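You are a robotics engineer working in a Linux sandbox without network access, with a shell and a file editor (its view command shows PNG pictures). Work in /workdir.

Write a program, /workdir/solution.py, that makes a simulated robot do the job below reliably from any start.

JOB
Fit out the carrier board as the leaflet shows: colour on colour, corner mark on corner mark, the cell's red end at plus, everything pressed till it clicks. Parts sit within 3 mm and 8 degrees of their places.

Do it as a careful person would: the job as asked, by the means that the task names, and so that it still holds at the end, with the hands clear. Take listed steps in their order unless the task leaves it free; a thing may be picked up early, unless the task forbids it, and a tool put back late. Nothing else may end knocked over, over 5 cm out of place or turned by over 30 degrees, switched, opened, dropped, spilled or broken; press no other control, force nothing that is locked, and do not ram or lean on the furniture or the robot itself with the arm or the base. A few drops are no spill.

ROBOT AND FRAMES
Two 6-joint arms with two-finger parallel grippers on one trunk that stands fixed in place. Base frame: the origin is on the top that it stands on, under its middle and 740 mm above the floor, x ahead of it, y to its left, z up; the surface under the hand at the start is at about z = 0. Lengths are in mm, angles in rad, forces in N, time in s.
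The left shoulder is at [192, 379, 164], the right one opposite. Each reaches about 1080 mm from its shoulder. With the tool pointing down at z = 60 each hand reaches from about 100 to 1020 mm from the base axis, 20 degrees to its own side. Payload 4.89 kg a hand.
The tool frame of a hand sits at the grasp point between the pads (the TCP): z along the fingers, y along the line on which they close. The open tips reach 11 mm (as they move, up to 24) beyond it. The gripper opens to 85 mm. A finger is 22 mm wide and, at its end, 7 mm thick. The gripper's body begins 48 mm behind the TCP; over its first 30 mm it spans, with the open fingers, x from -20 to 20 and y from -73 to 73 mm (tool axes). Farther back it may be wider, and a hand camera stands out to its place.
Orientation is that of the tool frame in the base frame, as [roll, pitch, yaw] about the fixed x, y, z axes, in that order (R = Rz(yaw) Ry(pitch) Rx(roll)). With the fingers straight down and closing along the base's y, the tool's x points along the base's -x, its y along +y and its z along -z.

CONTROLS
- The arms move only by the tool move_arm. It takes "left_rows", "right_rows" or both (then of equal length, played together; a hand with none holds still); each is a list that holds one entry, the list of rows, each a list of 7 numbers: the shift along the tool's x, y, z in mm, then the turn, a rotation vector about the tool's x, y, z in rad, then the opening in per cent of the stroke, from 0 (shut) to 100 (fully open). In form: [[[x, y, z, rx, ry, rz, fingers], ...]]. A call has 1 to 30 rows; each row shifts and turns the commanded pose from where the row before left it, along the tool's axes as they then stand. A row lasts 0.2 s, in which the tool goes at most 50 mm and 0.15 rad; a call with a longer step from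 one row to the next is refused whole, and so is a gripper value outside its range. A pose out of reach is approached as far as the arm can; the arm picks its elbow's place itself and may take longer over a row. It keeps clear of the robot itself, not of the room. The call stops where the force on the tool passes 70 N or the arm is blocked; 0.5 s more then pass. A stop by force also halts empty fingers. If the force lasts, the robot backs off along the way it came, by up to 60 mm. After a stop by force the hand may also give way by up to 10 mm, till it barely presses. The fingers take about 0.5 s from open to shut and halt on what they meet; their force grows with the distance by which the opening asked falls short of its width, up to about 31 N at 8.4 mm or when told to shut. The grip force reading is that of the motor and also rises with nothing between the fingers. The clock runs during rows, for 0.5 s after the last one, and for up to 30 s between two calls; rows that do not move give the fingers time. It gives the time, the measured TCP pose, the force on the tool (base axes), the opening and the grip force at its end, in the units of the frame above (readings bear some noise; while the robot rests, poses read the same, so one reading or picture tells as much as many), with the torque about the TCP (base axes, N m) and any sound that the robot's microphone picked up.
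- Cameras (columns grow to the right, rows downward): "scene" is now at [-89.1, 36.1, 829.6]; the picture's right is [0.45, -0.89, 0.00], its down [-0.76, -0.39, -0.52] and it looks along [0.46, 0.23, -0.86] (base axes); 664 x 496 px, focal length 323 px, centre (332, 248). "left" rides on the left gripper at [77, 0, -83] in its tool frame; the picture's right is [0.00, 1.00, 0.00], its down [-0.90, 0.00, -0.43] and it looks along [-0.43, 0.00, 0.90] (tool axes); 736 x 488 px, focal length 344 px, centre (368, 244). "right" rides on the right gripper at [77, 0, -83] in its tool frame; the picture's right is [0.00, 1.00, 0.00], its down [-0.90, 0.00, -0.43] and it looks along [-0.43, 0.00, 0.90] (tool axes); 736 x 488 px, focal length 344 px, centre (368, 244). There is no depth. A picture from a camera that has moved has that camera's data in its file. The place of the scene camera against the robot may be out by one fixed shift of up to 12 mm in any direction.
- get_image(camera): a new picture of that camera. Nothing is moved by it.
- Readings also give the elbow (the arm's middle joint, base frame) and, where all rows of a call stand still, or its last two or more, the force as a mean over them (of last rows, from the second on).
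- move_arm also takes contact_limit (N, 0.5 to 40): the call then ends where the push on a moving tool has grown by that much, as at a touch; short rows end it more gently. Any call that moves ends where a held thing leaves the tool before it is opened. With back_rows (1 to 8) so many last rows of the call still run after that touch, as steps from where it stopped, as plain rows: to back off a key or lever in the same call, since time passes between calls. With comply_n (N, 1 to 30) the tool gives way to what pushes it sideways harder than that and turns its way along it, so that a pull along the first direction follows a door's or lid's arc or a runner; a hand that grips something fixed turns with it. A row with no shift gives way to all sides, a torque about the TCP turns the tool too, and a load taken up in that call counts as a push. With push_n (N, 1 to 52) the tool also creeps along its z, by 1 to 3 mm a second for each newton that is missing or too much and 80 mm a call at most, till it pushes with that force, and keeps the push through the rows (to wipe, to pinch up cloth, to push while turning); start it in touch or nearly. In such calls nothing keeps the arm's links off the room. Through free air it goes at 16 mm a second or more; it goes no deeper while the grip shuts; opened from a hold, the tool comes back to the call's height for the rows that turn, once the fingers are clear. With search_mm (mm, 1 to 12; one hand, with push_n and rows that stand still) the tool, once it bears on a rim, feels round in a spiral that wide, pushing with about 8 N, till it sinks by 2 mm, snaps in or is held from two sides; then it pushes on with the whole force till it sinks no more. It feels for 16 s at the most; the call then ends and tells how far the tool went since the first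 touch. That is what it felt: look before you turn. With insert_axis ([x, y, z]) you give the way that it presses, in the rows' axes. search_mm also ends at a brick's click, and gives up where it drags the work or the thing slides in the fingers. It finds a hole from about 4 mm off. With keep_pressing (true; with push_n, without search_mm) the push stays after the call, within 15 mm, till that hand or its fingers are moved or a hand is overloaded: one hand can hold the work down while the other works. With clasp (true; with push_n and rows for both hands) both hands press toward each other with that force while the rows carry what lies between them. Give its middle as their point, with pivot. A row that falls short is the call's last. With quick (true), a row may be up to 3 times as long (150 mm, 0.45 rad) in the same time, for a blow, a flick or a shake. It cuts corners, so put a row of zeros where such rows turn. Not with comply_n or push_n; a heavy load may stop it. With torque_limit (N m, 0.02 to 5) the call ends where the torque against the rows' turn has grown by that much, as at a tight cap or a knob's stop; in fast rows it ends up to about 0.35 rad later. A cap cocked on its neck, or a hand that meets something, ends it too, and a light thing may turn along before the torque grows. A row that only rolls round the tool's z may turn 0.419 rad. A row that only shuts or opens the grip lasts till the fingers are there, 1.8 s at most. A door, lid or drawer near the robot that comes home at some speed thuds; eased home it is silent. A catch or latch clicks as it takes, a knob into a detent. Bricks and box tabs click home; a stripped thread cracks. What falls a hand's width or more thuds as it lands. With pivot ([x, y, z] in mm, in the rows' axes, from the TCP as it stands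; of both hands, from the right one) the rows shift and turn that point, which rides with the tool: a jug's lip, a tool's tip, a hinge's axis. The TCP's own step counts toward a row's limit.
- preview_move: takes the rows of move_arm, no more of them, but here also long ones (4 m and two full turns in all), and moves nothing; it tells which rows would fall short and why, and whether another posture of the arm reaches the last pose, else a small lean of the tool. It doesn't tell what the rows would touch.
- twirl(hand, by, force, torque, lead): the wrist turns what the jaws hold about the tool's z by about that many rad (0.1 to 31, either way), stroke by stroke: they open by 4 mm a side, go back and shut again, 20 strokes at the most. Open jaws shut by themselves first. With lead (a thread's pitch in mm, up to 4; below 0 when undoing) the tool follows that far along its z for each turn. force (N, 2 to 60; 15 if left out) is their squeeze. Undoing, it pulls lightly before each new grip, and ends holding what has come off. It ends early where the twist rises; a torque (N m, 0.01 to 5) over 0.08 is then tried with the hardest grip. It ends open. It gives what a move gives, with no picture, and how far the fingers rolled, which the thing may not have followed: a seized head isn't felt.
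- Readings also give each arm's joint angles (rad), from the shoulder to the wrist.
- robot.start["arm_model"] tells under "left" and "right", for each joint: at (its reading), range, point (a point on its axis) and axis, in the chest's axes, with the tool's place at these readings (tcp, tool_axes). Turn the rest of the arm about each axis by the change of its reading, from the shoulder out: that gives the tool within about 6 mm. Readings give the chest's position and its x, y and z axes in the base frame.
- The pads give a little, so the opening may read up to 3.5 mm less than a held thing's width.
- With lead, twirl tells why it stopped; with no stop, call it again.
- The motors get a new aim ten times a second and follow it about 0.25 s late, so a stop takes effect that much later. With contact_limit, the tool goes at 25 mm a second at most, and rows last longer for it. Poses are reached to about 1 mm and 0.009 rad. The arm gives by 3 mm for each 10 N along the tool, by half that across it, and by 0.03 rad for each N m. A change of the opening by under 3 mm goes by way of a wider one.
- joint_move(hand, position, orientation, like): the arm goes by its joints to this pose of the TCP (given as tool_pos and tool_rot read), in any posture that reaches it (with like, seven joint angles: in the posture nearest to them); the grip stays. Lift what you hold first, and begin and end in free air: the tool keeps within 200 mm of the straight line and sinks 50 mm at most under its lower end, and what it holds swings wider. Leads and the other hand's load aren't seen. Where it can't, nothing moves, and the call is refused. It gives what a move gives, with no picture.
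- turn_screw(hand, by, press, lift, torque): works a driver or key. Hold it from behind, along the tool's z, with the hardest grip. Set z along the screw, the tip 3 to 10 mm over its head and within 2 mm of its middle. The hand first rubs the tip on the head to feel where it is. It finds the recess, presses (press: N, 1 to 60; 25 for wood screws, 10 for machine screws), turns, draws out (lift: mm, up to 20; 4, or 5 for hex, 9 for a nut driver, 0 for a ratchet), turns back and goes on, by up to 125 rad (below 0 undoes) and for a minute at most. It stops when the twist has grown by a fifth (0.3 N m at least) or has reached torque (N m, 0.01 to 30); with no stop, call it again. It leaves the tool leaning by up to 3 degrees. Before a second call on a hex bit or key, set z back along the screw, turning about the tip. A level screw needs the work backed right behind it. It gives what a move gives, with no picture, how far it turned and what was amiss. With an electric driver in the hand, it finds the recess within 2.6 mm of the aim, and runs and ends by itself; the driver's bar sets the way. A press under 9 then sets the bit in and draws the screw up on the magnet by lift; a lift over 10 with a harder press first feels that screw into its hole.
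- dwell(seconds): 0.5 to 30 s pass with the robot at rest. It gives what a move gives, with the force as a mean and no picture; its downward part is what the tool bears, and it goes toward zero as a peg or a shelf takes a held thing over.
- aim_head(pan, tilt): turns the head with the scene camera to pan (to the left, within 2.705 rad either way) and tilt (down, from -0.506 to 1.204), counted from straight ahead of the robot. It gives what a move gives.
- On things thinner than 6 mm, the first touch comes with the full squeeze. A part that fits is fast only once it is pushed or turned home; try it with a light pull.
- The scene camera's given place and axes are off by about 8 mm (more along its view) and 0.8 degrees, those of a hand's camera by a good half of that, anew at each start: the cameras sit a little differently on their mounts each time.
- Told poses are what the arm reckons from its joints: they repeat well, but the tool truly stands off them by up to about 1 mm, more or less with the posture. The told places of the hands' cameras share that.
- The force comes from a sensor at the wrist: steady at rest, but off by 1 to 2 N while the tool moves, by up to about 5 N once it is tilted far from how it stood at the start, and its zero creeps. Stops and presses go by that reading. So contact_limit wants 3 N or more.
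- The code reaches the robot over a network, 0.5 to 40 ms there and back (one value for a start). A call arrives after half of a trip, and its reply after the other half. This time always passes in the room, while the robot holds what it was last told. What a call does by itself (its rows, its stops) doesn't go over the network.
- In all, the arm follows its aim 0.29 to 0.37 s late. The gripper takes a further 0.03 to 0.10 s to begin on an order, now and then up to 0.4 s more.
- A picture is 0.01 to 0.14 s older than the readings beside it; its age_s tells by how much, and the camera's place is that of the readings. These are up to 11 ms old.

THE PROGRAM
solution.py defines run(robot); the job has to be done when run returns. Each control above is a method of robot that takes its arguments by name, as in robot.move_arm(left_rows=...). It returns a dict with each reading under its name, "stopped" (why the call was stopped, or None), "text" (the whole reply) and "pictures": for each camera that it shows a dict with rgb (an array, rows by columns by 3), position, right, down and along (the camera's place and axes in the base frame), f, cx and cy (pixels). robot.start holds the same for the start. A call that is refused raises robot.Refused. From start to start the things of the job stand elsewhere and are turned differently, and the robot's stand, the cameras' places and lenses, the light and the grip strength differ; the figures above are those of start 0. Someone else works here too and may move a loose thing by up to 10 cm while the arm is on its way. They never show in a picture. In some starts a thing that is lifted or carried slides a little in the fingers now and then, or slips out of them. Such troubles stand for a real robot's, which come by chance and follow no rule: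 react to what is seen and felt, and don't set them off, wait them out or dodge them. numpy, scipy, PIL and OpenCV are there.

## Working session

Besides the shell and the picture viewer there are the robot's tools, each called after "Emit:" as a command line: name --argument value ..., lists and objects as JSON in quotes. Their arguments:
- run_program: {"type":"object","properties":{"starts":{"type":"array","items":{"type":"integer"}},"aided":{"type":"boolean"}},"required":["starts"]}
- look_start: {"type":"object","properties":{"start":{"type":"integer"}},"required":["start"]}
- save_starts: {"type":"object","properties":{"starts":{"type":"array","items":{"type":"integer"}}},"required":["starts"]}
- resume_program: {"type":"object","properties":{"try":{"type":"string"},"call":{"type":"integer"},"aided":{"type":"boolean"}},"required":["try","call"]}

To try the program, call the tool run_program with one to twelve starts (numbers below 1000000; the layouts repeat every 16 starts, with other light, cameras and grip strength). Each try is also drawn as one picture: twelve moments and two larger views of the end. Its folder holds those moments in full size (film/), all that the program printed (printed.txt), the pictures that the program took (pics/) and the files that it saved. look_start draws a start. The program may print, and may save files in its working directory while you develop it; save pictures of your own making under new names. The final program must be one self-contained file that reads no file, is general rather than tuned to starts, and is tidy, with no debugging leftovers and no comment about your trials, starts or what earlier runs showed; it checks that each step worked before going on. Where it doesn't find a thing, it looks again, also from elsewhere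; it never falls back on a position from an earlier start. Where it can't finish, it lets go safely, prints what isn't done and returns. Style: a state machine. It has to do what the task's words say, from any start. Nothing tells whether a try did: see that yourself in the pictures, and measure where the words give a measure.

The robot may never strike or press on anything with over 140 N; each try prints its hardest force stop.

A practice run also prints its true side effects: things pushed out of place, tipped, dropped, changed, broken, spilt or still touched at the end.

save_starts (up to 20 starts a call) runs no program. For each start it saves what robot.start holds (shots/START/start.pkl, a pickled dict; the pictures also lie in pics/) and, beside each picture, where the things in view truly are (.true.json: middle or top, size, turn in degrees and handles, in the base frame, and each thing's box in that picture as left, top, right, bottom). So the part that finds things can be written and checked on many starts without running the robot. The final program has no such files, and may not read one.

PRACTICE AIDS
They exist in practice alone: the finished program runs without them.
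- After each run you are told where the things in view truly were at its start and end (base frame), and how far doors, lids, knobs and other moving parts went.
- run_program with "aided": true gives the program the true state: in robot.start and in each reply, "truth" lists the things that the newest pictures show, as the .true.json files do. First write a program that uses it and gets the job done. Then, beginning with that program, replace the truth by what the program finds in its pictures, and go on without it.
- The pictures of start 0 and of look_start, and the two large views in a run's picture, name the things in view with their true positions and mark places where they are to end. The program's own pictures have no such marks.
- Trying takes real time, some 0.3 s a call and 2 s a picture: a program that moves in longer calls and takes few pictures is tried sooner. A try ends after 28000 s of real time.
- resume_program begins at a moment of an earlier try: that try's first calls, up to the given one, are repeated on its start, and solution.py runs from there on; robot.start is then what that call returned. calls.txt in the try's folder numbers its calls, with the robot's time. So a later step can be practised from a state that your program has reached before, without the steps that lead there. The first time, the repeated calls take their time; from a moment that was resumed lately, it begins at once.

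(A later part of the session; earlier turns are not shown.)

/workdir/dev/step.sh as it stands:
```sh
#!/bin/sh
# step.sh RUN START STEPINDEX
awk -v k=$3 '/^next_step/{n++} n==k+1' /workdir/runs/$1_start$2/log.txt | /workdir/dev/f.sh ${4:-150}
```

```bash
cd /workdir; cat src/50_table.py
```

```text
# ---------------------------------------------------------------------------------------------
# What is known about the table
# ---------------------------------------------------------------------------------------------

SURE = 0.4      # the agreement from which a sighting is believed


@dataclass(eq=False)
class Sighting:
    kind: Kind
    pose: Pose
    score: float

    @property
    def centre(self):
        return self.pose(self.kind.shape.centre)


def peaks(values, plane, least):
    """The points of a grid at which the values peak, the highest first."""
    tops = (values >= cv2.dilate(values, np.ones((13, 13), np.uint8))) & (values > least)
    return plane[tops][np.argsort(-values[tops])]


class Table:
    """Where the leaflet, the board, the trays and the loose parts were last seen."""

    def __init__(self):
        self.leaflet = None
        self.board = None
        self.trays = []
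        self.sightings = []
        self.fitted = []
        self.board_shape = board_shape(self.fitted)

    def mark_fitted(self, step):
        self.fitted.append(step)
        self.board_shape = board_shape(self.fitted)

    def wanted(self):
        return list(dict.fromkeys(step[0] for step in STEPS if step not in self.fitted))

    def over_board(self, points, margin=0):
        return (abs(self.board.local(points))[..., :2] < self.board_shape.high[:2] + margin).all(-1)

    def floor_at(self, point):
        if self.over_board(point):
            return BOARD_TOP
        in_tray = any((abs(tray.local(point))[:2] < TRAY.high[:2]).all() for tray in self.trays)
        return TRAY_FLOOR if in_tray else 0.0

    def on_floor(self, point):
        return np.array([point[0], point[1], self.floor_at(point)])

    def surroundings(self, point, radius=90, apart=()):
        """Everything solid near a point, as one Solid; without the sightings apart."""
        prisms = [EASEL.placed(self.leaflet)]
        if self.over_board(point, radius):
            prisms += self.board_shape.placed(self.board)
        for tray in self.trays:
            prisms += TRAY.placed(tray)
        for sighting in self.sightings:
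            if sighting not in apart and sighting.score > 0.8 * SURE:
                prisms += sighting.kind.shape.placed(sighting.pose)
        near = [prism for prism in prisms if prism.distance(point) < radius]
        return Solid([box(0, 0, 5000, 5000, -50, 0, 'grey'), *near])

    def open_ground(self, view, points):
        """Which points a view shows that are neither under the board nor behind the leaflet or the wall."""
        eye = view.camera.p
        screens = Solid([prism.placed(self.leaflet) for prism in (EASEL, *WALLS)]
                        + [box(0, 0, 290, 186, 0, BOARD_TOP, 'resist').placed(self.board)])
        return view.shows(points) & (screens.cast(eye, points)[0] > norm(points - eye))

    def blots(self, view):
        """Spots on the board that do not show the paint that belongs there."""
        local = grid(np.arange(-138, 139, 2.0), np.arange(-86, 87, 2.0), 8)
        plane, eye = self.board(local), self.board.local(view.camera.p)
        paints = np.array([self.board_shape.cast(eye, row)[1] for row in local])
        colours, odd = view.sample(view.project(plane), 1.0), np.zeros(paints.shape)
        for paint in np.unique(self.board_shape.paint):
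            odd[paints == paint] = 1 - likeness(colours[paints == paint], paint)
        return peaks(cv2.GaussianBlur(odd * view.shows(plane), (0, 0), 2), plane, 0.4)[:12]

    def specks(self, view, around, radius):
        """Spots near a point that stand out from the plain ground about them."""
        span = np.arange(-radius, radius + 1, 2.0)
        plane = grid(around[0] + span, around[1] + span, 10)
        colours = view.sample(view.project(plane), 1.0)
        ground = cv2.medianBlur(np.clip(colours, 0, 255).astype(np.uint8), 41).astype(np.float32)
        sight = plane - view.camera.p
        usable = self.open_ground(view, plane) & (norm(sight[..., :2]) < -1.4 * sight[..., 2])
        odd = cv2.GaussianBlur(norm(colours - ground) / (norm(ground) + 30) * usable, (0, 0), 1.8)
        return peaks(odd * usable, plane, 0.07)[:45]

    def scan(self, view, around, radius, kinds=None, tumbled=False):
        """Note the loose parts that a view shows near a point."""
        span = np.linspace(-1, 1, 21)
        blots = [blot for blot in self.blots(view) if norm(blot - around) < radius] if tumbled else []
        for speck in [*self.specks(view, around, radius), *blots]:
            for kind in kinds or self.wanted():
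                shape = kind.shape
                colours = view.sample(view.project(speck + grid(span, span) * shape.radius))
                if likeness(colours, shape.paint[0]).mean() < (0.01 if tumbled else 0.08):
                    continue
                rotations = all_rotations(shape) if tumbled else upright_rotations(shape)
                hits = search(shape, [view], self.on_floor(speck), 0.6 * shape.radius + 7, rotations, 2)
                if hits[0][0] > 0.6:
                    score, pose = best_fit(shape, [view], [pose for _, pose in hits], RESTING, (3, 2))
                    self.note(Sighting(kind, pose, score))

    def is_loose(self, sighting):
        """Whether a sighting can be of a loose part: not sunk in the board, nor one that is fitted already."""
        centre = self.board.local(sighting.centre)
        twins = [norm(centre[:2] - (x, y)) for kind, x, y in self.fitted if kind is sighting.kind]
        return min(twins, default=np.inf) > 14 and not (centre[2] < 1 and self.over_board(sighting.centre, -3))

    def is_fixture(self, sighting, views):
        """Whether a sighting is only of the board itself: the edges that the part would hide are there to be seen."""
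        def support(view):
            board = refine(self.board_shape, self.board, [view], slack((3, 3, 0.1), (0.002, 0.002, 0.01)), (4, 2),
                           lambda points: norm(points - sighting.centre) < 100)
            return Outline(near, board, view, lambda points: part.cast(view.camera.p, points)[0] < np.inf).support(board)

        part, centre = Solid(sighting.kind.shape.placed(sighting.pose)), self.board.local(sighting.centre)
        if not self.over_board(sighting.centre):
            return False
        near = Shape([prism for prism in self.board_shape.prisms if prism.distance(centre) < 50])
        return np.mean([support(view) for view in views]) > 0.45

    def is_piece(self, sighting):
        """Whether a sighting is only a piece of a larger part, as the cell's red end looks like a cap."""
        return any(other.kind.shape.radius > sighting.kind.shape.radius and other.score > max(SURE, 0.9 * sighting.score)
                   and other.kind.shape.distance(other.pose.local(sighting.centre)) < 1 for other in self.sightings)

    def note(self, new):
        """Keep a sighting, unless a better one explains the same spot."""
        def rivals(old):
            gap = norm((old.centre - new.centre)[:2])
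            return gap < max(old.kind.shape.radius, new.kind.shape.radius) * 0.6

        if new.score > 0.5 * SURE and self.is_loose(new):
            same = [old for old in self.sightings if old.kind is new.kind and rivals(old)]
            if all(old.score < new.score for old in same):
                self.sightings = [old for old in self.sightings if old not in same] + [new]

    def forget(self, point, radius):
        self.sightings = [old for old in self.sightings if norm((old.centre - point)[:2]) > radius]


def identify(kind, views, around, reach):
    """Find how a part lies near a point of the ground, from two close views."""
    def guesses(rotations, keep):
        return [pose for view in views for _, pose in search(shape, [view], around, reach, rotations, keep)]

    shape, flat = kind.shape, []
    score, pose = best_fit(shape, views, guesses(upright_rotations(shape), 3), FREE)
    if score < 1.3 * SURE or pose.tilt > 0.15 or upside_down(shape, pose, views):
        if shape.axis is Z:
            flat = guesses([np.eye(3), DOWN], 2) + guesses(turn(ALL_ROUND[:, None] * Z) @ turn(X * PI / 2), 4)
        score, pose = best_fit(shape, views, [pose, *flat, *guesses(all_rotations(shape), 8)], FREE, (9, 6, 3, 2))
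    if pose.tilt < 0.2:
        level = pose.turned(swing(pose.R[:, 2], Z), pose(shape.centre))
        sight, drop = np.mean([view.camera.p for view in views], 0) - level.p, level.p[2] - around[2]
        flat.append(level.shifted(-sight * drop / sight[2]) if abs(drop) < 7 else level)
    if flat:
        flat_score, flat_pose = best_fit(shape, views, flat, UPRIGHT, (5, 3, 2))
        on_ground = 0 if pose.tilt < 0.06 else 0.8 if shape.axis is Z else 0.96     # on the board it may be perched
        if flat_score > score * (on_ground if around[2] < BOARD_TOP else 0.96):
            score, pose = flat_score, flat_pose
    if upside_down(shape, pose, views):
        pose = pose.turned(turn(pose.R[:, 0] * PI), pose(shape.centre))
    return Sighting(kind, pose, score)


def upside_down(shape, pose, views):
    """Whether a knob's or cap's bore, a dark disc, is at the end that the pose takes for its top."""
    circle, votes = np.column_stack([np.cos(ALL_ROUND), np.sin(ALL_ROUND), 0 * ALL_ROUND]), 0
    for view, (end, level) in itertools.product(views, ((1, shape.high[2]), (-1, 0))):
        facing = end * unit(pose.local(view.camera.p) - Z * level)[2]
        rings = pose(np.array([1.4, 2.2, 4.6, 5.4])[:, None, None] * circle + Z * level)
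        if facing > 0.1 and view.shows(rings).all():
            inner, outer = np.split(norm(view.sample(view.project(rings), 0.4)) + 10, 2)
            shade = 1 - np.percentile(inner, 25) / np.percentile(outer, 30)
            votes += end * np.clip(shade - 0.08, -0.08, 0.16) * (facing - 0.1)
    return shape.axis is Z and votes > 0


def landmarks(shape, board, view, half=22, reach=24):
    """Match a drawing of each part's place with a view. Gives those places on the board, and their pixels."""
    eye, span = board.local(view.camera.p), np.arange(-half - reach, half + reach + 1)
    places, pixels = [], []
    for _, x, y in STEPS:
        plane = grid(x + span, y + span)
        inner = plane[reach:-reach, reach:-reach]
        if view.shows(board(inner)).mean() > 0.7:
            drawn = cv2.GaussianBlur(PAINT_RGB[shape.cast(eye, inner)[1]], (0, 0), 0.8)
            seen = view.project(board(plane))
            _, score, _, (column, row) = cv2.minMaxLoc(cv2.matchTemplate(view.sample(seen), drawn, cv2.TM_CCOEFF_NORMED))
            if score > 0.5:
                places.append((x, y, 0))
                pixels.append(seen[row + half, column + half])
    return np.reshape(places, (-1, 3)), np.reshape(pixels, (-1, 2))


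def locate_board(shape, board, view, freedom, use=None):
    """The board as one view shows it, from a guess that may be 20 mm out: its outline's support, and its pose."""
    def fit(guess):
        pose = refine(shape, guess, [view], freedom, (8, 4, 2), use)
        return Outline(shape, pose, view).support(pose), pose

    def moved(step):
        return board.turned(turn(step[3:]), board.p).shifted(step[:3])

    def misses(step):
        return np.append(view.project(moved(step)(places)) - pixels, freedom @ step)

    first = fit(board)
    if first[0] > 0.62:
        return first
    (places, pixels), step = landmarks(shape, board, view), np.zeros(6)
    for loss in ('soft_l1', 'cauchy'):
        step = least_squares(misses, step, loss=loss, f_scale=2, x_scale='jac').x
    return max(first, fit(moved(step)), key=lambda found: found[0])


def calibrate(shape, views, board):
    """Learn a hand camera's mount and colour balance from views of the board. Gives the board's pose."""
    lens = views[0].lens
    corners = grid([-130, 130], [-80, 80]).reshape(-1, 3)

    def unpack(values):
        return Pose(turn(values[3:6]), values[:3]), Pose.flat(*values[6:8], BOARD_TOP, values[8])

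    def misses(values):
        mount, place = unpack(values)
        return np.ravel([(view.told @ mount)(points) - place(corners) for view, points in zip(views, seen)])

    for _ in range(2):
        seen = [view.camera.local(locate_board(shape, board, view, slack(10, 0.02))[1](corners)) for view in views]
        start = np.concatenate([lens.mount.p, rotvec(lens.mount.R), board.p[:2], [board.yaw]])
        lens.mount, board = unpack(least_squares(misses, start, loss='cauchy', x_scale='jac').x)
    marks = board([prism.top.mean(0) for prism in shape.prisms if len(prism.top) == 3])
    colours = np.vstack([view.sample(view.project(marks)[None], 0.3)[0][view.shows(marks)] for view in views])
    lens.balance = neutral_balance(colours / lens.balance)
    return board


# ---------------------------------------------------------------------------------------------
# Grasps
# ---------------------------------------------------------------------------------------------

SQUEEZE = 5.0       # how much less than a part's width the fingers are asked for while carrying


@dataclass
class Grasp:
    hand: Pose      # the tool in the part's frame
    width: float
    lean: float     # of the tool from the part's upright, about the line on which the fingers close
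    cost: float


@dataclass
class Plan:
    arm: Arm
    grasp: Grasp
    pick: Pose      # the part as it lies
    opening: float  # of the fingers on their way to it
    goal: Pose      # the part as it is let go: on the board in the board's frame, else in the robot's
    direct: bool    # whether it goes on the board, or is only set down to be taken anew
    cost: float


def bite(shape, hand, tip):
    """What fingers that reach so far close on: its middle and width, and how far it lies within both pads."""
    points = hand.local(shape.points)
    inside, across = np.minimum(11 - abs(points[:, 0]), tip - points[:, 2]), points[:, 1]
    low, high = across.min(where=inside > -1, initial=0), across.max(where=inside > -1, initial=0)
    touched = [points[(abs(across - side) < 0.2) & (inside > 1), ::2] for side in (low, high)]
    if not all(len(side) and np.ptp(side, axis=0).max() > 2.5 for side in touched):
        return 0, 0, 0
    return (low + high) / 2, round(high - low), min(inside[abs(across - side) < 0.2].max() for side in (low, high))


@functools.lru_cache(maxsize=None)
def grasps(kind, upright):
    """Ways to hold a part, the best first: those in which it can be fitted, or else any by which it can be moved."""
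    shape, found = kind.shape, []
    frames = [turn(Z * quarter * PI / 2) @ DOWN for quarter in range(1 if shape.axis is Z else 4)]
    leans, offsets, depths = (0, 12, 22), (0, 4, 7.5, 13, 20), kind.depths
    if not upright:
        frames += [] if kind.spread or shape.axis is X else [frame @ turn(X * PI / 2) for frame in frames]
        leans, offsets = range(0, 181, 15), np.linspace(0, min(1.3 * shape.radius, 21), 8)
        depths = np.arange(8, -4.1, -1.5)
    for frame, lean, offset, depth in itertools.product(frames, np.radians(both_ways(leans)), both_ways(offsets), depths):
        rotation = frame @ turn(Y * lean)
        tips = Pose(rotation, Z * kind.hold - rotation @ (offset, 0, -depth))
        middle, width, within = bite(shape, tips, 0)
        if within > 2.4 and width > SQUEEZE:
            cost = 3 * abs(lean) * upright + 0.2 * abs(offset) + np.interp(within, (2.4, 3.9, 5.5, 7, 11), (11, 2, 0.7, 0.2, 0))
            found.append(Grasp(tips.shifted(rotation @ (0, middle, -finger_reach(width))), width, lean, cost))
    return sorted(found, key=lambda grasp: grasp.cost)


def both_ways(values):
    return sorted({sign * value for value in values for sign in (1, -1)}, key=abs)


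def alike(shape, pose):
    """The poses that a shape cannot be told apart in."""
    axis, centre = pose.R @ (Z if shape.axis is None else shape.axis), pose(shape.centre)
    level = np.cross(Z, axis)
    if shape.axis is not None and norm(level) > 0.02:
        spin = np.arctan2(np.cross(pose.R[:, 1], level) @ axis, pose.R[:, 1] @ level)
        pose = pose.turned(turn(axis * spin), centre)
    return [pose.turned(turn(axis * spin), centre) for spin in shape.spins]


def finger_room(solid, tool, width, opening):
    """The least gap between the hand and the things about, as the fingers close."""
    hand = hand_shape(width, opening)
    points = tool(hand.points)
    points = points[points[:, 2] < max(CLUTTER_TOP, points[:, 2].min() + 3)]
    return min(solid.distance(points).min(), hand.distance(tool.local(solid.corners)).min())


def leavings(kind, grasp):
    """Poses in which a held part can be left at the origin, with their costs: best upright, else on its side."""
    leans = np.radians(both_ways((0, 15, 30, 45, 55)))
    rotations = turn(leans[:, None] * Y) @ DOWN @ grasp.hand.R.T
    tilts, topple = np.arccos(np.clip(rotations[:, 2, 2], -1, 1)), 1.65 if kind.spread else 1.9
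    foot = (rotations[:, 2] @ kind.shape.points.T).min(1)
    tips = (rotations[:, 2] @ grasp.hand(fingertips(grasp.width)).T).min(1)
    hover = np.maximum(0.5, foot - tips + 2.5)
    costs = (1.5 * abs(leans) + 0.5 * hover + 3 * np.minimum(tilts, topple) + 8 * (tilts > 0.6) + 15 * (tilts > topple)
             + 50 * (hover > 9))
    for index in np.argsort(costs):
        middle = rotations[index] @ kind.shape.centre
        yield costs[index], Pose(rotations[index], (-middle[0], -middle[1], hover[index] - foot[index]))


def approach(tool):
    """The direction from which the fingers come: from above, along their pads."""
    return unit(Z - tool.R[:, 1] * tool.R[2, 1])


class Planner:
    """Chooses the arm and the grasp for a part, and where to let go of it."""

    def __init__(self, workspace, table):
        self.workspace, self.table = workspace, table
        self.tried = []     # the tool poses in which the present part has been taken or set in so far
        self.misses = 0     # how often the fingers have failed to get it where it lies now

    def staleness(self, tool):
        """A cost for being like what has been tried before."""
        cost = 0
        for old in self.tried:
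            gap, angle = norm(tool.p - old.p), norm(rotvec(old.R.T @ tool.R))
            cost += 2 * (gap < 12 and abs(tool.R[:, 1] @ old.R[:, 1]) > 0.85)
            cost += 3 * np.exp(-(gap / 8) ** 2 - (angle / 0.2) ** 2)
        return cost

    def stances(self, arm, parts, grasp, solid, gaps, least):
        """For those poses of a part at which the arm can hold it so: (cost, wrist roll, pose, opening)."""
        def promising(tool):
            return tool.R[2, 2] < -0.33 and abs(tool.R[2, 1]) < 0.72 and solid.distance(tool(tips)).min() > least

        tips = fingertips(grasp.width)
        parts = [part for part in parts if promising(part @ grasp.hand)]
        if not parts:
            return []
        tools = [part @ grasp.hand for part in parts]
        room = np.minimum(*(self.workspace.clearance(arm, [tool.shifted(approach(tool) * rise) for tool in tools],
                                                     -9, grasp.width + 2 * gaps[0]) for rise in (0, 50)))
        found = []
        for part, tool, spare, roll in zip(parts, tools, room, arm.rolls(tools)):
            if spare > 0:
                fit, gap = max((min(finger_room(solid, tool, grasp.width, grasp.width + 2 * gap), gap - 1), gap)
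                               for gap in gaps)
                if fit > least:
                    cost = (1.5 * max(0, 2.5 - fit) + max(0, 25 - spare) / 12 + 2 * max(0, abs(roll) - 2.6)
                            + 2 * norm(tool.R[:2, 2]) + 10 * max(0, tool.R[2, 2] + 0.68) + self.staleness(tool))
                    found.append((cost, roll, part, grasp.width + 2 * gap))
        return found

    def picks(self, arm, sighting, grasp, solid):
        return self.stances(arm, alike(sighting.kind.shape, sighting.pose), grasp, solid, (4, 2.4, 1.5), 0.3)

    def direct(self, sighting, step, near_arm):
        """The best plan that takes a part from where it lies to its place on the board, or None."""
        kind, x, y = step
        board, best = self.table.board, None
        site = board @ Pose.flat(x, y, kind.rest - 0.5)
        here = self.table.surroundings(sighting.centre, apart=[sighting])
        there = self.table.surroundings(site.p, apart=self.table.sightings)
        for grasp, arm in itertools.product(grasps(kind, True), self.workspace.arms):
            if grasp.cost > (best.cost if best else 7):
                break
            picks = self.picks(arm, sighting, grasp, here)
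            seats = self.stances(arm, alike(kind.shape, site), grasp, there, (3.5,), 0) if picks else []
            for (pick_cost, pick_roll, part, opening), (seat_cost, seat_roll, seat, _) in itertools.product(picks, seats):
                cost = grasp.cost + pick_cost + 0.3 * seat_cost + 0.15 * abs(pick_roll - seat_roll) + (arm is not near_arm)
                if best is None or cost < best.cost:
                    best = Plan(arm, grasp, part, opening, Pose(board.R.T @ seat.R, (x, y, kind.seat)), True, cost)
        return best

    def free_spot(self, arm, sighting):
        """A clear piece of ground near a part that this arm reaches, and if it can be, the other one too."""
        table = self.table
        spots = table.leaflet(grid(np.arange(-500, 501, 20), np.arange(-560, -150, 20)).reshape(-1, 3))
        robot = np.vstack([MAST[:1]] + [each.pedestal[:1] for each in self.workspace.arms])
        room = np.minimum(table.surroundings(spots.mean(0), 1000).distance(spots + Z * 60),
                          (norm(spots[:, None] - robot[:, :3]) - robot[:, 3]).min(1) - 60)
        standing = Solid([prism for prism in table.surroundings(spots.mean(0), 1000, [sighting]).prisms
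                          if max(prism.top[:, 2].max(), prism.bottom[:, 2].max()) > TRAY_FLOOR + 1])
        room = np.minimum(room, standing.distance(spots + Z * 6))
        strain = [np.maximum(0, abs(norm((spots - each.shoulder)[:, :2]) - 560) - 230)
                  for each in (arm, self.workspace.other(arm))]
        cost = 40 * np.maximum(0, 55 - room) + 20 * strain[0] + 5 * strain[1] + norm(spots - sighting.centre)
        if sighting.kind.shape.axis is not None:    # a tray keeps it from rolling away
            cost += [400 * (table.floor_at(spot) != TRAY_FLOOR) for spot in spots]
        return table.on_floor(spots[cost.argmin()])

    def set_down(self, arm, kind, grasp, spot, solid):
        """Stances in which to leave a held part at a spot, as nearly upright as the hand allows."""
        for price, pose in leavings(kind, grasp):
            parts = [Pose.flat(*spot, step * PI / 6) @ pose for step in range(12)]
            found = self.stances(arm, parts, grasp, solid, (3.5,), 0.3)
            if found:
                return [(cost + price, roll, part) for cost, roll, part, _ in found]
        return []

    def aside(self, arm, held, grasp):
        """A pose on free ground in which to leave a held part, or None."""
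        spot = self.free_spot(arm, held)
        rests = self.set_down(arm, held.kind, grasp, spot, self.table.surroundings(spot, 170))
        return min(rests, key=lambda rest: rest[0])[2] if rests else None

    def roundabout(self, sighting):
        """The best plan that only moves a part to free ground, and rights it as far as it can, or None."""
        def least_cost(grasp):
            """The more often the fingers have missed the part, the more it matters that they come from straight above."""
            sink = max(-rotations[:, 2] @ grasp.hand.R[:, 2])
            return grasp.cost + 12 * self.misses * (1 - sink) if sink > 0.33 else np.inf

        kind, best = sighting.kind, None
        rotations = np.array([pose.R for pose in alike(kind.shape, sighting.pose)])
        options = [(cost + next(leavings(kind, grasp))[0], cost, grasp) for grasp in grasps(kind, False)
                   if (cost := least_cost(grasp)) < np.inf]
        here = self.table.surroundings(sighting.centre, 170, [sighting])
        for arm in self.workspace.arms:
            spot = self.free_spot(arm, sighting)
            there = self.table.surroundings(spot, 170, [sighting])
            for bound, base, grasp in sorted(options, key=lambda option: option[0]):
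                if best and bound + 4 > best.cost:
                    break
                picks = [pick for pick in self.picks(arm, sighting, grasp, here) if not best or bound + pick[0] < best.cost]
                rests = self.set_down(arm, kind, grasp, spot, there) if picks else []
                for (pick_cost, pick_roll, part, opening), (rest_cost, rest_roll, rest) in itertools.product(picks, rests):
                    cost = base + pick_cost + rest_cost + 0.15 * abs(pick_roll - rest_roll)
                    if best is None or cost < best.cost:
                        best = Plan(arm, grasp, part, opening, rest, False, cost)
        return best

    def thumb(self, step, near_arm, along):
        """An arm and a tool pose with the fingertips on top of a part that is home, so far along it."""
        kind, x, y = step
        top = self.table.board @ Pose.flat(x, y + along, kind.seat + kind.deck)
        tops = [top @ Pose.flat(0, 0, 0, yaw) for yaw in np.arange(0, 8, 4 if kind.spread else 1) * PI / 4]
        solid, options = self.table.surroundings(top.p, apart=self.table.sightings), []
        for lean, arm in itertools.product(np.radians([0, 3, -3, 6, -6, 12, -12, 22, -22]), self.workspace.arms):
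            rotation = DOWN @ turn(Z * PI / 2) @ turn(Y * lean)
            hand = Pose(rotation, -rotation @ (-11 * np.sign(lean), 0, finger_reach(kind.spread)))
            for cost, roll, part, _ in self.stances(arm, tops, Grasp(hand, kind.spread, lean, 0), solid, (1.5,), -1):
                cost += 0.5 * abs(roll - arm.rolls([arm.pose])[0]) + 2 * (arm is not near_arm) + 60 * abs(lean)
                options.append((cost, arm, part @ hand))
        if not options:
            raise Trouble(f'no hand can press on the {kind.name}')
        return min(options, key=lambda option: option[0])[1:]
```

```bash
cd /workdir; cat src/40_arms.py; cat dev/debug_tail.py; cat dev/f.sh
```

```text
# ---------------------------------------------------------------------------------------------
# The arms
# ---------------------------------------------------------------------------------------------

SHOULDER_HEIGHT, UPPER_ARM, FOREARM, WRIST_LINK, TOOL_LENGTH = 164.0, 425.0, 392.2, 100.0, 242.0
UPPER_ARM_SIDE, FOREARM_SIDE, TOOL_SIDE = 138.0, 7.0, 134.0     # inward from the plane through the base's axis
STROKE = 85.0
ROLL_LIMIT = 2.98
GIVE = 0.35             # of the arm, for each newton with which it presses
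CAMERA_IN_TOOL = Pose(turn(Y * -0.445) @ np.column_stack([Y, -X, Z]), (77, 0, -83))
CLUTTER_TOP = 43.0      # nothing on the board or in the trays stands higher

# The robot is modelled as balls (x, y, z, radius); these are the head's mast.
MAST = np.array([[0, 0, 0, 64], [0, 0, 50, 62], [0, 0, 120, 55], [12, 0, 190, 55]]
                + [[35 - 0.26 * z, 0, z, 36] for z in range(240, 860, 40)], float)
# The robot itself keeps these balls, in the tool's frame, off its upper arm.
HAND_GUARD = np.array([[0, -40, -35, 67], [0, 40, -35, 67]], float)
DOWN = np.diag([1.0, -1.0, -1.0])


class Trouble(Exception):
    """A step did not go as planned."""


def ball_gap(a, b):
    """The least gap between two sets of balls, each (..., count, 4)."""
    a, b = a[..., :, None, :], b[..., None, :, :]
    return (norm(a[..., :3] - b[..., :3]) - a[..., 3] - b[..., 3]).min((-1, -2))


def behind_balls(eye, points, balls):
    """Which points the balls hide from the eye."""
    sight, centres = points - eye, balls[:, :3] - eye
    along = np.clip(unit(sight) @ centres.T, 0, norm(sight)[..., None])
    nearest = dot(centres, centres) - 2 * along * (unit(sight) @ centres.T) + along ** 2
    return (nearest < balls[:, 3] ** 2).any(-1)


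class Posture:
    """How an arm stands, elbow up, for a batch of TCP places and directions of the fingers."""

    def __init__(self, arm, places, directions):
        self.arm, self.places, self.directions = arm, places, directions
        self.wrist = places - TOOL_LENGTH * directions
        east, north, _ = (self.wrist - arm.shoulder).T
        radius = np.maximum(np.hypot(east, north), TOOL_SIDE + 1)
        self.heading = wrap(np.arctan2(north, east) + arm.sign * np.arcsin(TOOL_SIDE / radius))
        ahead = np.column_stack([np.cos(self.heading), np.sin(self.heading), 0 * radius])
        self.inward = arm.sign * np.cross(ahead, Z)
        self.link = unit(arm.sign * np.cross(self.inward, directions))
        self.knuckle = self.wrist - WRIST_LINK * self.link - TOOL_SIDE * self.inward
        out, up = dot(self.knuckle - arm.shoulder, ahead), self.knuckle[:, 2] - SHOULDER_HEIGHT
        self.stretch = np.hypot(out, up)
        cosine = (UPPER_ARM ** 2 + self.stretch ** 2 - FOREARM ** 2) / (2 * UPPER_ARM * self.stretch)
        rake = np.arctan2(out, up) - np.arccos(np.clip(cosine, -1, 1))
        self.elbow = arm.shoulder + UPPER_ARM * (np.sin(rake)[:, None] * ahead + np.cos(rake)[:, None] * Z)
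        self.valid = ((radius > 165) & (abs(self.heading) < 2.9) & (self.stretch > 156) & (self.stretch < 808)
                      & (rake > -1.5) & (abs(dot(self.inward, directions)) < 0.9))

    def rolls(self, rotations):
        """The last joint's angles for these orientations of the tool."""
        x = rotations[:, :, 0]
        return np.arctan2(dot(x, np.cross(self.link, self.directions)), -dot(x, self.link))

    def rotations(self, rolls):
        x = np.sin(rolls)[:, None] * np.cross(self.link, self.directions) - np.cos(rolls)[:, None] * self.link
        return np.stack([x, np.cross(self.directions, x), self.directions], -1)

    def links(self):
        """Balls round the shoulder and upper arm, and round the rest of the arm down to the wrist."""
        def chain(a, a_side, b, b_side, count, radius):
            share = np.linspace(0, 1, count)[:, None]
            centres = (a + a_side * self.inward)[:, None] * (1 - share) + (b + b_side * self.inward)[:, None] * share
            return np.concatenate([centres, np.full((*centres.shape[:2], 1), radius)], -1)

        shoulder, elbow, knuckle, wrist = self.arm.shoulder, self.elbow, self.knuckle, self.wrist
        upper = [chain(shoulder, 0, shoulder, 150, 4, 72), chain(shoulder, UPPER_ARM_SIDE, elbow, UPPER_ARM_SIDE, 9, 56)]
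        lower = [chain(elbow, 150, elbow, 0, 3, 72), chain(elbow, FOREARM_SIDE, knuckle, FOREARM_SIDE, 8, 50),
                 chain(knuckle, 0, knuckle, TOOL_SIDE, 3, 56), chain(wrist, 0, wrist + 90 * self.directions, 0, 3, 54)]
        return np.concatenate(upper, 1), np.concatenate(lower, 1)


class Arm:
    """One arm with its hand and camera."""

    def __init__(self, robot, side):
        self.robot, self.side, self.reading = robot, side, robot.start
        self.sign = 1 if side == 'left' else -1
        self.shoulder = np.append(robot.start['arm_model'][side]['point'][0][:2], SHOULDER_HEIGHT)
        self.pedestal = np.array([[*self.shoulder[:2], z, 82] for z in (0, 55, 110, 165)])
        self.lens = Lens()
        self.opening = STROKE           # the opening asked for
        self.load = np.zeros((0, 3))    # corners of the held part, in the tool's frame
        self.aim = self.pose.p          # where the TCP has been told to be; it follows that in steps of 1 mm
        self.clicked = False

    @property
    def pose(self):
        angles = self.reading[self.side + '_tool_rot']
        return Pose(Rotation.from_euler('xyz', angles).as_matrix(), self.reading[self.side + '_tool_pos'])

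    @property
    def force(self):
        return np.array(self.reading[self.side + '_force'])

    @property
    def width(self):
        return self.reading[self.side + '_grip_width']

    def posture(self, poses):
        return Posture(self, np.array([pose.p for pose in poses]), np.array([pose.R[:, 2] for pose in poses]))

    def rolls(self, poses):
        return self.posture(poses).rolls(np.array([pose.R for pose in poses]))

    def hand_balls(self, poses, opening=None):
        """Balls round the gripper's body, the camera, the fingers and the held part, for each pose."""
        opening = max(self.opening, self.width) if opening is None else opening
        tip, half = finger_reach(min(opening, STROKE)), opening / 2
        balls = [(0, 0, -120, 46), (0, 0, -85, 44), (82, 0, -94, 34), (55, 0, -130, 25)]
        for side in (-1, 1):
            balls += [(0, side * 48, -62, 30), (0, side * (half + 20), tip - 60, 28),
                      (0, side * (half + 7), tip - 35, 16), (0, side * (half + 6), tip - 14, 15)]
        balls = np.array(balls + [(*corner, 0) for corner in self.load], float)
        return np.array([np.column_stack([pose(balls[:, :3]), balls[:, 3]]) for pose in poses])

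    def balls(self, poses):
        return np.concatenate([*self.posture(poses).links(), self.hand_balls(poses)], 1)

    @property
    def body(self):
        return self.balls([self.pose])[0]

    def line(self, start, end, pace):
        """Poses along a straight move, at most pace mm apart, that do not roll the wrist through its stop."""
        rolls, lean = self.rolls([start, end]), rotvec(swing(start.R[:, 2], end.R[:, 2]))
        swept = np.ptp(rolls) + norm(lean) + 1.5 * np.ptp(self.posture([start, end]).heading)
        count = int(max(norm(end.p - start.p) / pace, swept / 0.135)) + 1
        share = np.arange(1, count + 1)[:, None] / count
        posture = Posture(self, start.p + share * (end.p - start.p), turn(share * lean) @ start.R[:, 2])
        return list(map(Pose, posture.rotations(rolls[0] + share[:, 0] * (rolls[1] - rolls[0])), posture.places))

    def rows(self, poses):
        """The rows of move_arm that lead from the present pose through the given ones."""
        rows, before = [], Pose(self.pose.R, self.aim)
        for pose in poses:
            spin = rotvec(before.R.T @ pose.R)
            count = int(norm(spin) / 0.149) + 1
            for k in range(count):
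                shift = (pose.p - before.p) / count @ before.R @ turn(spin * k / count)
                rows.append([*map(float, shift), *map(float, spin / count), float(self.opening / STROKE * 100)])
            before = pose
        return rows

    def can_follow(self, poses):
        """Whether the robot, by its own account, gets through these poses."""
        rows, before = [], self.pose
        for pose in poses[::-1][::len(poses) // 30 + 1][::-1]:
            step = before.inverse @ pose
            rows.append([*map(float, step.p), *map(float, rotvec(step.R)), float(self.opening / STROKE * 100)])
            before = pose
        return 'fall short' not in self.robot.preview_move(**{self.side + '_rows': [rows]})['text']

    def follow(self, poses, rest=0, **options):
        """Move through poses, then rest for some rows. Gives why the move was stopped, or None."""
        rows, stopped = self.rows(poses + poses[-1:] * rest), None
        while rows and not stopped:
            self.reading, rows = self.robot.move_arm(**{self.side + '_rows': [rows[:30]]}, **options), rows[30:]
            self.clicked |= 'snap' in self.reading['text']
            stopped = self.reading['stopped'] or ('out of reach' if 'out of reach' in self.reading['text'] else None)
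        off = self.pose.p - poses[-1].p
        self.aim = poses[-1].p + off * (1 if stopped or norm(off) > 1.3 else 0.35)
        return stopped

    def slide(self, goal, pace, **options):
        stopped = self.follow(self.line(self.pose, goal, pace), **options)
        if stopped and 'left the tool' in stopped and not len(self.load):   # the fingers came off what they pressed
            stopped = self.follow(self.line(self.pose, goal, pace), **options)
        return stopped

    def grip(self, opening):
        self.opening = float(np.clip(opening, 0, STROKE))
        self.follow([Pose(self.pose.R, self.aim)], rest=2)

    def press(self, force, **options):
        """Bear straight down with a force, then ease off."""
        self.follow([Pose(self.pose.R, self.aim)], rest=5, push_n=float(force),
                    insert_axis=list(map(float, -self.pose.R[2])), **options)
        self.aim = self.pose.p - Z * GIVE * max(0, self.force[2])
        self.follow([self.pose], rest=1)


class Workspace:
    """Both arms and what they have to keep clear of."""

    def __init__(self, robot):
        self.robot = robot
        self.arms = [Arm(robot, 'left'), Arm(robot, 'right')]
        self.furniture = None

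    def furnish(self, leaflet):
        self.furniture = Solid([prism.placed(leaflet) for prism in (EASEL, *WALLS)])

    def other(self, arm):
        return self.arms[arm is self.arms[0]]

    def clearance(self, arm, poses, deck=CLUTTER_TOP, opening=None):
        """Room to spare at each pose, the other arm's moving links aside; below zero where it cannot be."""
        posture = arm.posture(poses)
        (upper, lower), hand = posture.links(), arm.hand_balls(poses, opening)
        moving = np.concatenate([upper[:, 4:], lower, hand], 1)
        guard = np.array([np.column_stack([pose(HAND_GUARD[:, :3]), HAND_GUARD[:, 3]]) for pose in poses])
        room = np.min([(self.furniture.distance(moving[..., :3]) - moving[..., 3]).min(1) - 4,
                       ball_gap(moving, np.vstack([MAST, self.other(arm).pedestal])) - 8,
                       ball_gap(hand, arm.pedestal) - 8, ball_gap(hand, upper) - 10,
                       ball_gap(guard, upper[:, 4:]), ball_gap(guard, upper[:, :4]) + 28,
                       ball_gap(lower[:, -3:], upper) - 35, ball_gap(hand, lower[:, :11])], 0)
        free = posture.valid & (abs(arm.rolls(poses)) < ROLL_LIMIT) & ((hand[..., 2] - hand[..., 3]).min(1) > deck)
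        return np.where(free & ((lower[..., 2] - lower[..., 3]).min(1) > CLUTTER_TOP), room, -np.inf)

    def routes(self, arm, goal, pace, obstacle=None):
        """Clear paths to a pose: the straight one, then detours that have room, the shorter ones first."""
        start = arm.pose
        hands = arm.hand_balls([start, goal])
        shortfall = np.maximum(0, CLUTTER_TOP + 2 - (hands[..., 2] - hands[..., 3]).min(1))
        first, last = start.shifted(Z * shortfall[0]), goal.shifted(Z * shortfall[1])

        def room(poses):
            spare = self.clearance(arm, poses)
            return spare if obstacle is None else np.minimum(spare, ball_gap(arm.balls(poses), obstacle) - 15)

        at_ends = np.nan_to_num(room([first, last]), neginf=0)
        for corners in self.detours(arm, first, last):
            path = [pose for a, b in itertools.pairwise([first, *corners, last]) for pose in arm.line(a, b, pace)]
            leeway = np.minimum(*(spare - 4 + 0.08 * norm(np.array([pose.p for pose in path]) - end.p)
                                  for spare, end in zip(at_ends, (first, last))))
            if (room(path) >= np.minimum(leeway, 10)).all():
                yield ((arm.line(start, first, pace) if shortfall[0] else []) + path
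                       + (arm.line(last, goal, pace) if shortfall[1] else []))

    @staticmethod
    def detours(arm, first, last):
        """Lists of poses to go by, the shorter ways first. At a corner the wrist makes its whole turn."""
        yield []
        span = np.array([-400, -250, -130, -50, 0, 50, 130, 250, 400])
        spots = np.vstack([(grid(span, span, rise) + hub).reshape(-1, 3) for rise in (0, 40, 150, 320)
                           for hub in (first.p, (first.p + last.p) / 2, last.p)])
        length = norm(spots - first.p) + norm(spots - last.p) + (4 if len(arm.load) else 0.2) * spots[:, 2]
        directions, rolls = np.array([first.R[:, 2], last.R[:, 2]]), arm.rolls([first, last])
        for spot in spots[np.argsort(length)]:
            posture = Posture(arm, np.array([spot, spot]), directions)
            if posture.valid.all():
                yield [Pose(rotation, spot) for rotation in posture.rotations(rolls)]

    def park(self, arm, keep_off, pace=45):
        """Swing an arm outward, to where it is well clear of the given balls. Gives whether it got there."""
        headings = arm.sign * np.arange(-1.6, 2.7, 0.2)
        places = np.array([arm.shoulder + (radius * np.cos(heading), radius * np.sin(heading), rise)
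                           for heading in headings for radius in (340, 480) for rise in (60, 220)])
        posture = Posture(arm, places, np.tile(-Z, (len(places), 1)))
        poses = list(map(Pose, posture.rotations(np.full(len(places), np.clip(arm.rolls([arm.pose]), -2, 2))), places))
        gap = np.array([ball_gap(balls, keep_off) for balls in arm.balls(poses)])
        cost = abs(arm.sign * posture.heading - 1.2) - np.minimum(gap, 80) / 40 + places[:, 2] / 1000
        usable = (gap > 20) & (self.clearance(arm, poses) > 15)
        for index in [index for index in np.argsort(cost) if usable[index]][:6]:
            paths = itertools.islice(self.routes(arm, poses[index], pace, self.other(arm).body), 0, 40, 4)
            path = next(filter(arm.can_follow, paths), None)
            if path and not arm.follow(path):
                return True
        return False

    def make_way(self, arm, poses, sight=None):
        """Get the other arm clear of this one at all these poses, and of its line of sight. Gives whether it is."""
        swept = arm.balls(poses[::-2]).reshape(-1, 4)
        if sight is not None:
            beam = np.linspace(poses[-1](CAMERA_IN_TOOL.p), sight, 10)
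            swept = np.vstack([swept, np.column_stack([beam, np.zeros(10)])])
        return ball_gap(swept, self.other(arm).body) >= 18 or self.park(self.other(arm), swept)

    def travel(self, arm, goal, pace=45, sight=None, may_yield=True):
        """Bring a hand to a pose through free air. Gives why it was stopped, or None."""
        for path in itertools.islice(self.routes(arm, goal, pace), 0, 48, 4):
            if not self.make_way(arm, path, sight):
                if may_yield and self.park(arm, self.other(arm).body, pace):    # it had the other one shut in
                    return self.travel(arm, goal, pace, sight, may_yield=False)
                break
            if arm.can_follow(path):
                return arm.follow(path, rest=2)
        raise Trouble(f'the {arm.side} arm finds no clear way')

    def viewpoints(self, arm, target, distance, spots):
        """Tool poses that show the target at one of these spots of the hand's picture, and a cost for each."""
        outward = unit((target - arm.shoulder) * (1, 1, 0))
        in_tool = CAMERA_IN_TOOL(unit(np.column_stack([spots, np.ones(len(spots))])) * distance)
        rotations = [swing(-Z, unit(lean * outward - Z)) @ turn(Z * step * PI / 8) @ DOWN
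                     for lean in (0, -0.35, 0.35, 0.8) for step in range(16)]
        poses = [Pose(rotation, target - rotation @ offset) for rotation in rotations for offset in in_tool]
        room = self.clearance(arm, poses)
        cost = 0.25 * abs(arm.rolls(poses) - arm.rolls([arm.pose])) + np.maximum(0, 30 - room) / 20
        fixed = np.vstack([MAST] + [each.pedestal for each in self.arms])
        options = []
        for pose, spare, price, links in zip(poses, room, cost, np.concatenate(arm.posture(poses).links(), 1)):
            beam = np.linspace(target + Z * 10, pose(CAMERA_IN_TOOL.p), 8)[1:]
            if (spare > 6 and ball_gap(np.column_stack([beam, np.zeros(7)]), np.vstack([fixed, links])) > 15
                    and self.furniture.distance(beam).min() > 5):
                options.append((price + 3 * norm(pose.R[:2, 2]) + norm(pose.p - arm.pose.p) / 1000, pose))
        return options

    def view(self, picture, lens, arm=None):
        """A picture as a View that knows what the robot hides in it."""
        view = View(picture, lens)
        height, width = view.hidden.shape
        eye = view.camera.p
        ground = view.ground(grid(np.arange(1.5, width, 4), np.arange(1.5, height, 4))[..., :2], 0)
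        balls = [MAST] + [each.pedestal for each in self.arms]
        balls += [np.concatenate(each.posture([each.pose]).links(), 1)[0] if each is arm else each.body
                  for each in self.arms]
        balls = np.vstack(balls) * (1, 1, 1, 0.92)
        hidden = behind_balls(eye, ground, balls[norm(balls[:, :3] - eye) > balls[:, 3] + (0 if arm else 150)])
        if arm:
            opening = round(arm.width)
            hidden |= hand_shape(opening, opening).cast(arm.pose.local(eye), arm.pose.local(ground))[1] != BACKGROUND
        view.hidden = cv2.resize(hidden.astype(np.uint8), (width, height), interpolation=cv2.INTER_NEAREST)
        return view

    def look(self, arm):
        return self.view(self.robot.get_image(camera=arm.side)['pictures'][arm.side], arm.lens, arm)

    def look_from(self, arm, options, target):
        """Take a picture from the cheapest of the viewpoints that the arm gets to."""
        for _, pose in sorted(options, key=lambda option: option[0])[:30:6]:
            try:
                if not self.travel(arm, pose, sight=target):
                    return self.look(arm)
            except Trouble:
                continue
        raise Trouble(f'the {arm.side} camera finds no place to look from')




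# ======== development wrapper (not part of the final program) ========
import pickle as _pk, sys as _sys, time as _time, traceback as _tb
_LOG = open('log.txt', 'w')
_S = dict(t=0.0, n=0, truth={}, state='', job=None, last=[])
_NAMES = {'blue disp':'display','black pro':'processor','teal radi':'radio','red pulse':'pulse sensor','purple mo':'motion sensor','grey buzz':'buzzer','orange vi':'motor','yellow cl':'clock','white cha':'charger','green ter':'terminal block','knurled s':'knob','green but':'green cap','blue butt':'blue cap','yellow bu':'yellow cap','red butto':'red cap','blue lith':'cell'}
np.set_printoptions(precision=1, suppress=True, linewidth=200)
def _log(*a):
    _LOG.write(' '.join(str(x) for x in a) + '\n'); _LOG.flush()
_print = print
def print(*a):
    _log('PRINT', *a)
    _S['p'] = _S.get('p', 0) + 1
    if not str(a[0]).startswith('Not done') and _S['p'] < 9: _print(f"[{_S['n']}]", *[str(x)[:110] for x in a])
def _fmt(v):
    if isinstance(v, Pose): return f'<{v.p} y{np.degrees(v.yaw):.1f} t{np.degrees(v.tilt):.1f}>'
    if isinstance(v, (float, np.floating)): return f'{v:.2f}'
    if isinstance(v, Sighting): return f'{v.kind.name}:{v.score:.2f}{_fmt(v.pose)}'
    return str(v)
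def _err(kind, pose):
    c = pose(kind.shape.centre)
    ts = [t for t in _S['last'] if _NAMES.get(t['name'][:9]) == kind.name]
    if not ts: return 'truth?'
    t = min(ts, key=lambda t: norm(c - t['centre']))
    low = pose(kind.shape.points)[:, 2].min()
    return f"ERR {np.append((c - t['centre'])[:2], low - t['foot_top_z'][0])} yaw {np.degrees(wrap(pose.yaw - np.radians(t['yaw']))) if kind.shape.axis is not Z else 0:.1f} tt {t['tilt']}"
class _Proxy:
    def __init__(s, r): s.r = r; s.start = r.start; s.Refused = r.Refused
    def __getattr__(s, name):
        def call(**kw):
            d = getattr(s.r, name)(**kw); _S['n'] += 1; _S['t'] = d.get('t', _S['t'])
            if name == 'move_arm':
                side = 'left' if 'left_rows' in kw else 'right'; rows = kw[side + '_rows'][0]
                odd = [l.replace('the force on the tool changed by as much as was asked', 'touch').split('; the commanded')[0][:170] for l in d['text'].split('\n') if not l.startswith(('left_', 'right_', 'chest', 'head', 't:', 'left joints', 'right joints', 'stops so far'))]
                _log(f"   {_S['n']} {side[0]} n{len(rows)}", np.array(d[side + '_tool_pos']), 'F', np.array(d[side + '_force']), f"w{d[side + '_grip_width']:.1f}/{rows[-1][6] * .85:.1f} g{d[side + '_grip_force']:.0f}", {k: v for k, v in kw.items() if 'rows' not in k and 'axis' not in k} or '', *odd)
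            elif name == 'preview_move' and 'fall short' in d['text']: _log(f"   {_S['n']} PREVIEW", d['text'][d['text'].find('('):][:100])
            elif name == 'get_image':
                _S['last'] = d.get('truth') or []; _log(f"   {_S['n']} picture {kw['camera']}")
            return d
        return call
_view = Workspace.view
def _logview(self, picture, lens, arm=None):
    v = _view(self, picture, lens, arm); j = _S['job']
    _pk.dump(dict(picture={**picture, 'rgb': cv2.imencode('.jpg', picture['rgb'], [cv2.IMWRITE_JPEG_QUALITY, 98, cv2.IMWRITE_JPEG_SAMPLING_FACTOR, cv2.IMWRITE_JPEG_SAMPLING_FACTOR_444])[1]}, side=arm.side if arm else 'scene', hidden=v.hidden[::4, ::4].copy(), truth=_S['last'], state=_S['state'],
                  step=STEPS.index(j.step) if j.step else None, fitted=[STEPS.index(s) for s in j.table.fitted], tool=arm and (arm.pose.R, arm.pose.p), width=arm and arm.width, held=j.held and (j.held.R, j.held.p),
                  board=j.table.board and (j.table.board.R, j.table.board.p)), open(f"v{_S['n']:04d}.pkl", 'wb'))
    return v
Workspace.view = _logview
def _save(j):
    P = lambda p: p and (p.R, p.p)
    _pk.dump(dict(lens={a.side: (a.lens.mount.R, a.lens.mount.p, a.lens.balance) for a in j.workspace.arms}, leaflet=P(j.table.leaflet), board=P(j.table.board), trays=[P(t) for t in j.table.trays]), open('world.pkl', 'wb'))
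def _wrap(name):
    f = getattr(Job, name)
    def g(self):
        _S['state'] = name; t0 = _time.process_time(); loc = {}
        _log(f"{name} [{self.kind.name if self.kind else ''}] t={_S['t']}")
        def tracer(frame, event, arg):
            if frame.f_code is not f.__code__: return None
            frame.f_trace_lines = False
            def ret(frame, event, arg):
                if event == 'return': loc.update(frame.f_locals)
                return ret
            _sys.settrace(lambda *a: None)
            return ret
        _sys.settrace(tracer)
        try: return f(self)
        finally:
            _sys.settrace(None)
            out = [f'{k}={_fmt(loc[k])}' for k in ('score', 'pose', 'rise', 'short', 'slid', 'within') if k in loc]
            if name in ('pick', 'align', 'check_seat') and 'part' in loc: out += [_fmt(loc['part']), _err(self.kind, loc['part'])]
            if name == 'align' and self.held: out += ['moved', self.held(self.kind.shape.centre) - self.plan.grasp.hand.inverse(self.kind.shape.centre), np.degrees(rotvec(self.held.R @ self.plan.grasp.hand.R)), 'home', _fmt(self.home)]
            if name == 'inspect': out += [_fmt(self.sighting), _err(self.kind, self.sighting.pose), 'REJ' * (not loc.get('found') and self.sighting.score > SURE), 'near', [f'{s.kind.name}:{s.score:.2f}' for s in self.table.sightings if s is not self.sighting and norm(s.centre - self.sighting.centre) < 80]]
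            if name == 'choose_grasp' and self.plan: p = self.plan; out += [p.arm.side, 'direct' if p.direct else 'ROUND', f'cost {p.cost:.1f} w{p.grasp.width} open {p.opening} lean {np.degrees(p.grasp.lean):.0f}', p.grasp.hand.inverse(Z * self.kind.hold) - Z * finger_reach(p.grasp.width), _fmt(p.goal)]
            if name == 'find_bore': out += ['flipped' if self.sighting.pose is not loc.get('part') else 'kept']
            if name == 'learn_cameras': out += [_fmt(self.table.board)] + [(a.lens.mount.p, rotvec(a.lens.mount.R) * 1000, a.lens.balance * 100) for a in self.workspace.arms]
            if name == 'map_table': out += [_fmt(self.table.leaflet), *map(_fmt, self.table.trays)] + ['\n      ' + _fmt(s) for s in sorted(self.table.sightings, key=lambda s: -s.score)[:30]]
            if name in ('learn_cameras', 'map_table'): _save(self)
            _log(f' ={name}', *out, f'cpu {_time.process_time() - t0:.1f}')
    g.__name__ = name
    setattr(Job, name, g)
for _n, _f in list(vars(Job).items()):
    if callable(_f) and _f.__code__.co_argcount == 1 and _n not in ('run', 'holding', 'further_views', 'listen_anew', 'clicked'): _wrap(_n)
#HOOK
def run(robot):
    t0 = _time.time()
    _S['job'] = job = Job(_Proxy(robot))
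    try: job.run()
    except Exception: _log(_tb.format_exc()); _print(_tb.format_exc()[-700:])
    _print('fitted', len(job.table.fitted), 'calls', _S['n'], 'sim', _S['t'], 'real', round(_time.time() - t0), 'cpu', round(_time.process_time()))
#!/bin/sh
grep -v 'picture\|^[a-z_]* \[\|=find_part\|=recov\|=carry\|=next_step\|=press' | sed "s/  */ /g; s/ cpu [0-9.]*$//; s/{'contact_limit': \([0-9]*\)}/cl\1/; s/stopped in row/STOP/; s/ (\(left\|right\) hand)//; s/hand out of reach, approached as far as the arm can/OOR/; s/, 'comply_n': 2//; s/ near \[.*//" | cut -c1-${1:-165}
```

```bash
cd /workdir/dev; grep -n -i "given up\|whole table\|Not done" ../runs/028_start*/printed.txt; for s in 11 12; do ./step.sh 028 54 $s | wc -l; done
```

```text
../runs/028_start54/printed.txt:1:[1582] The knob is given up.
21
323
```

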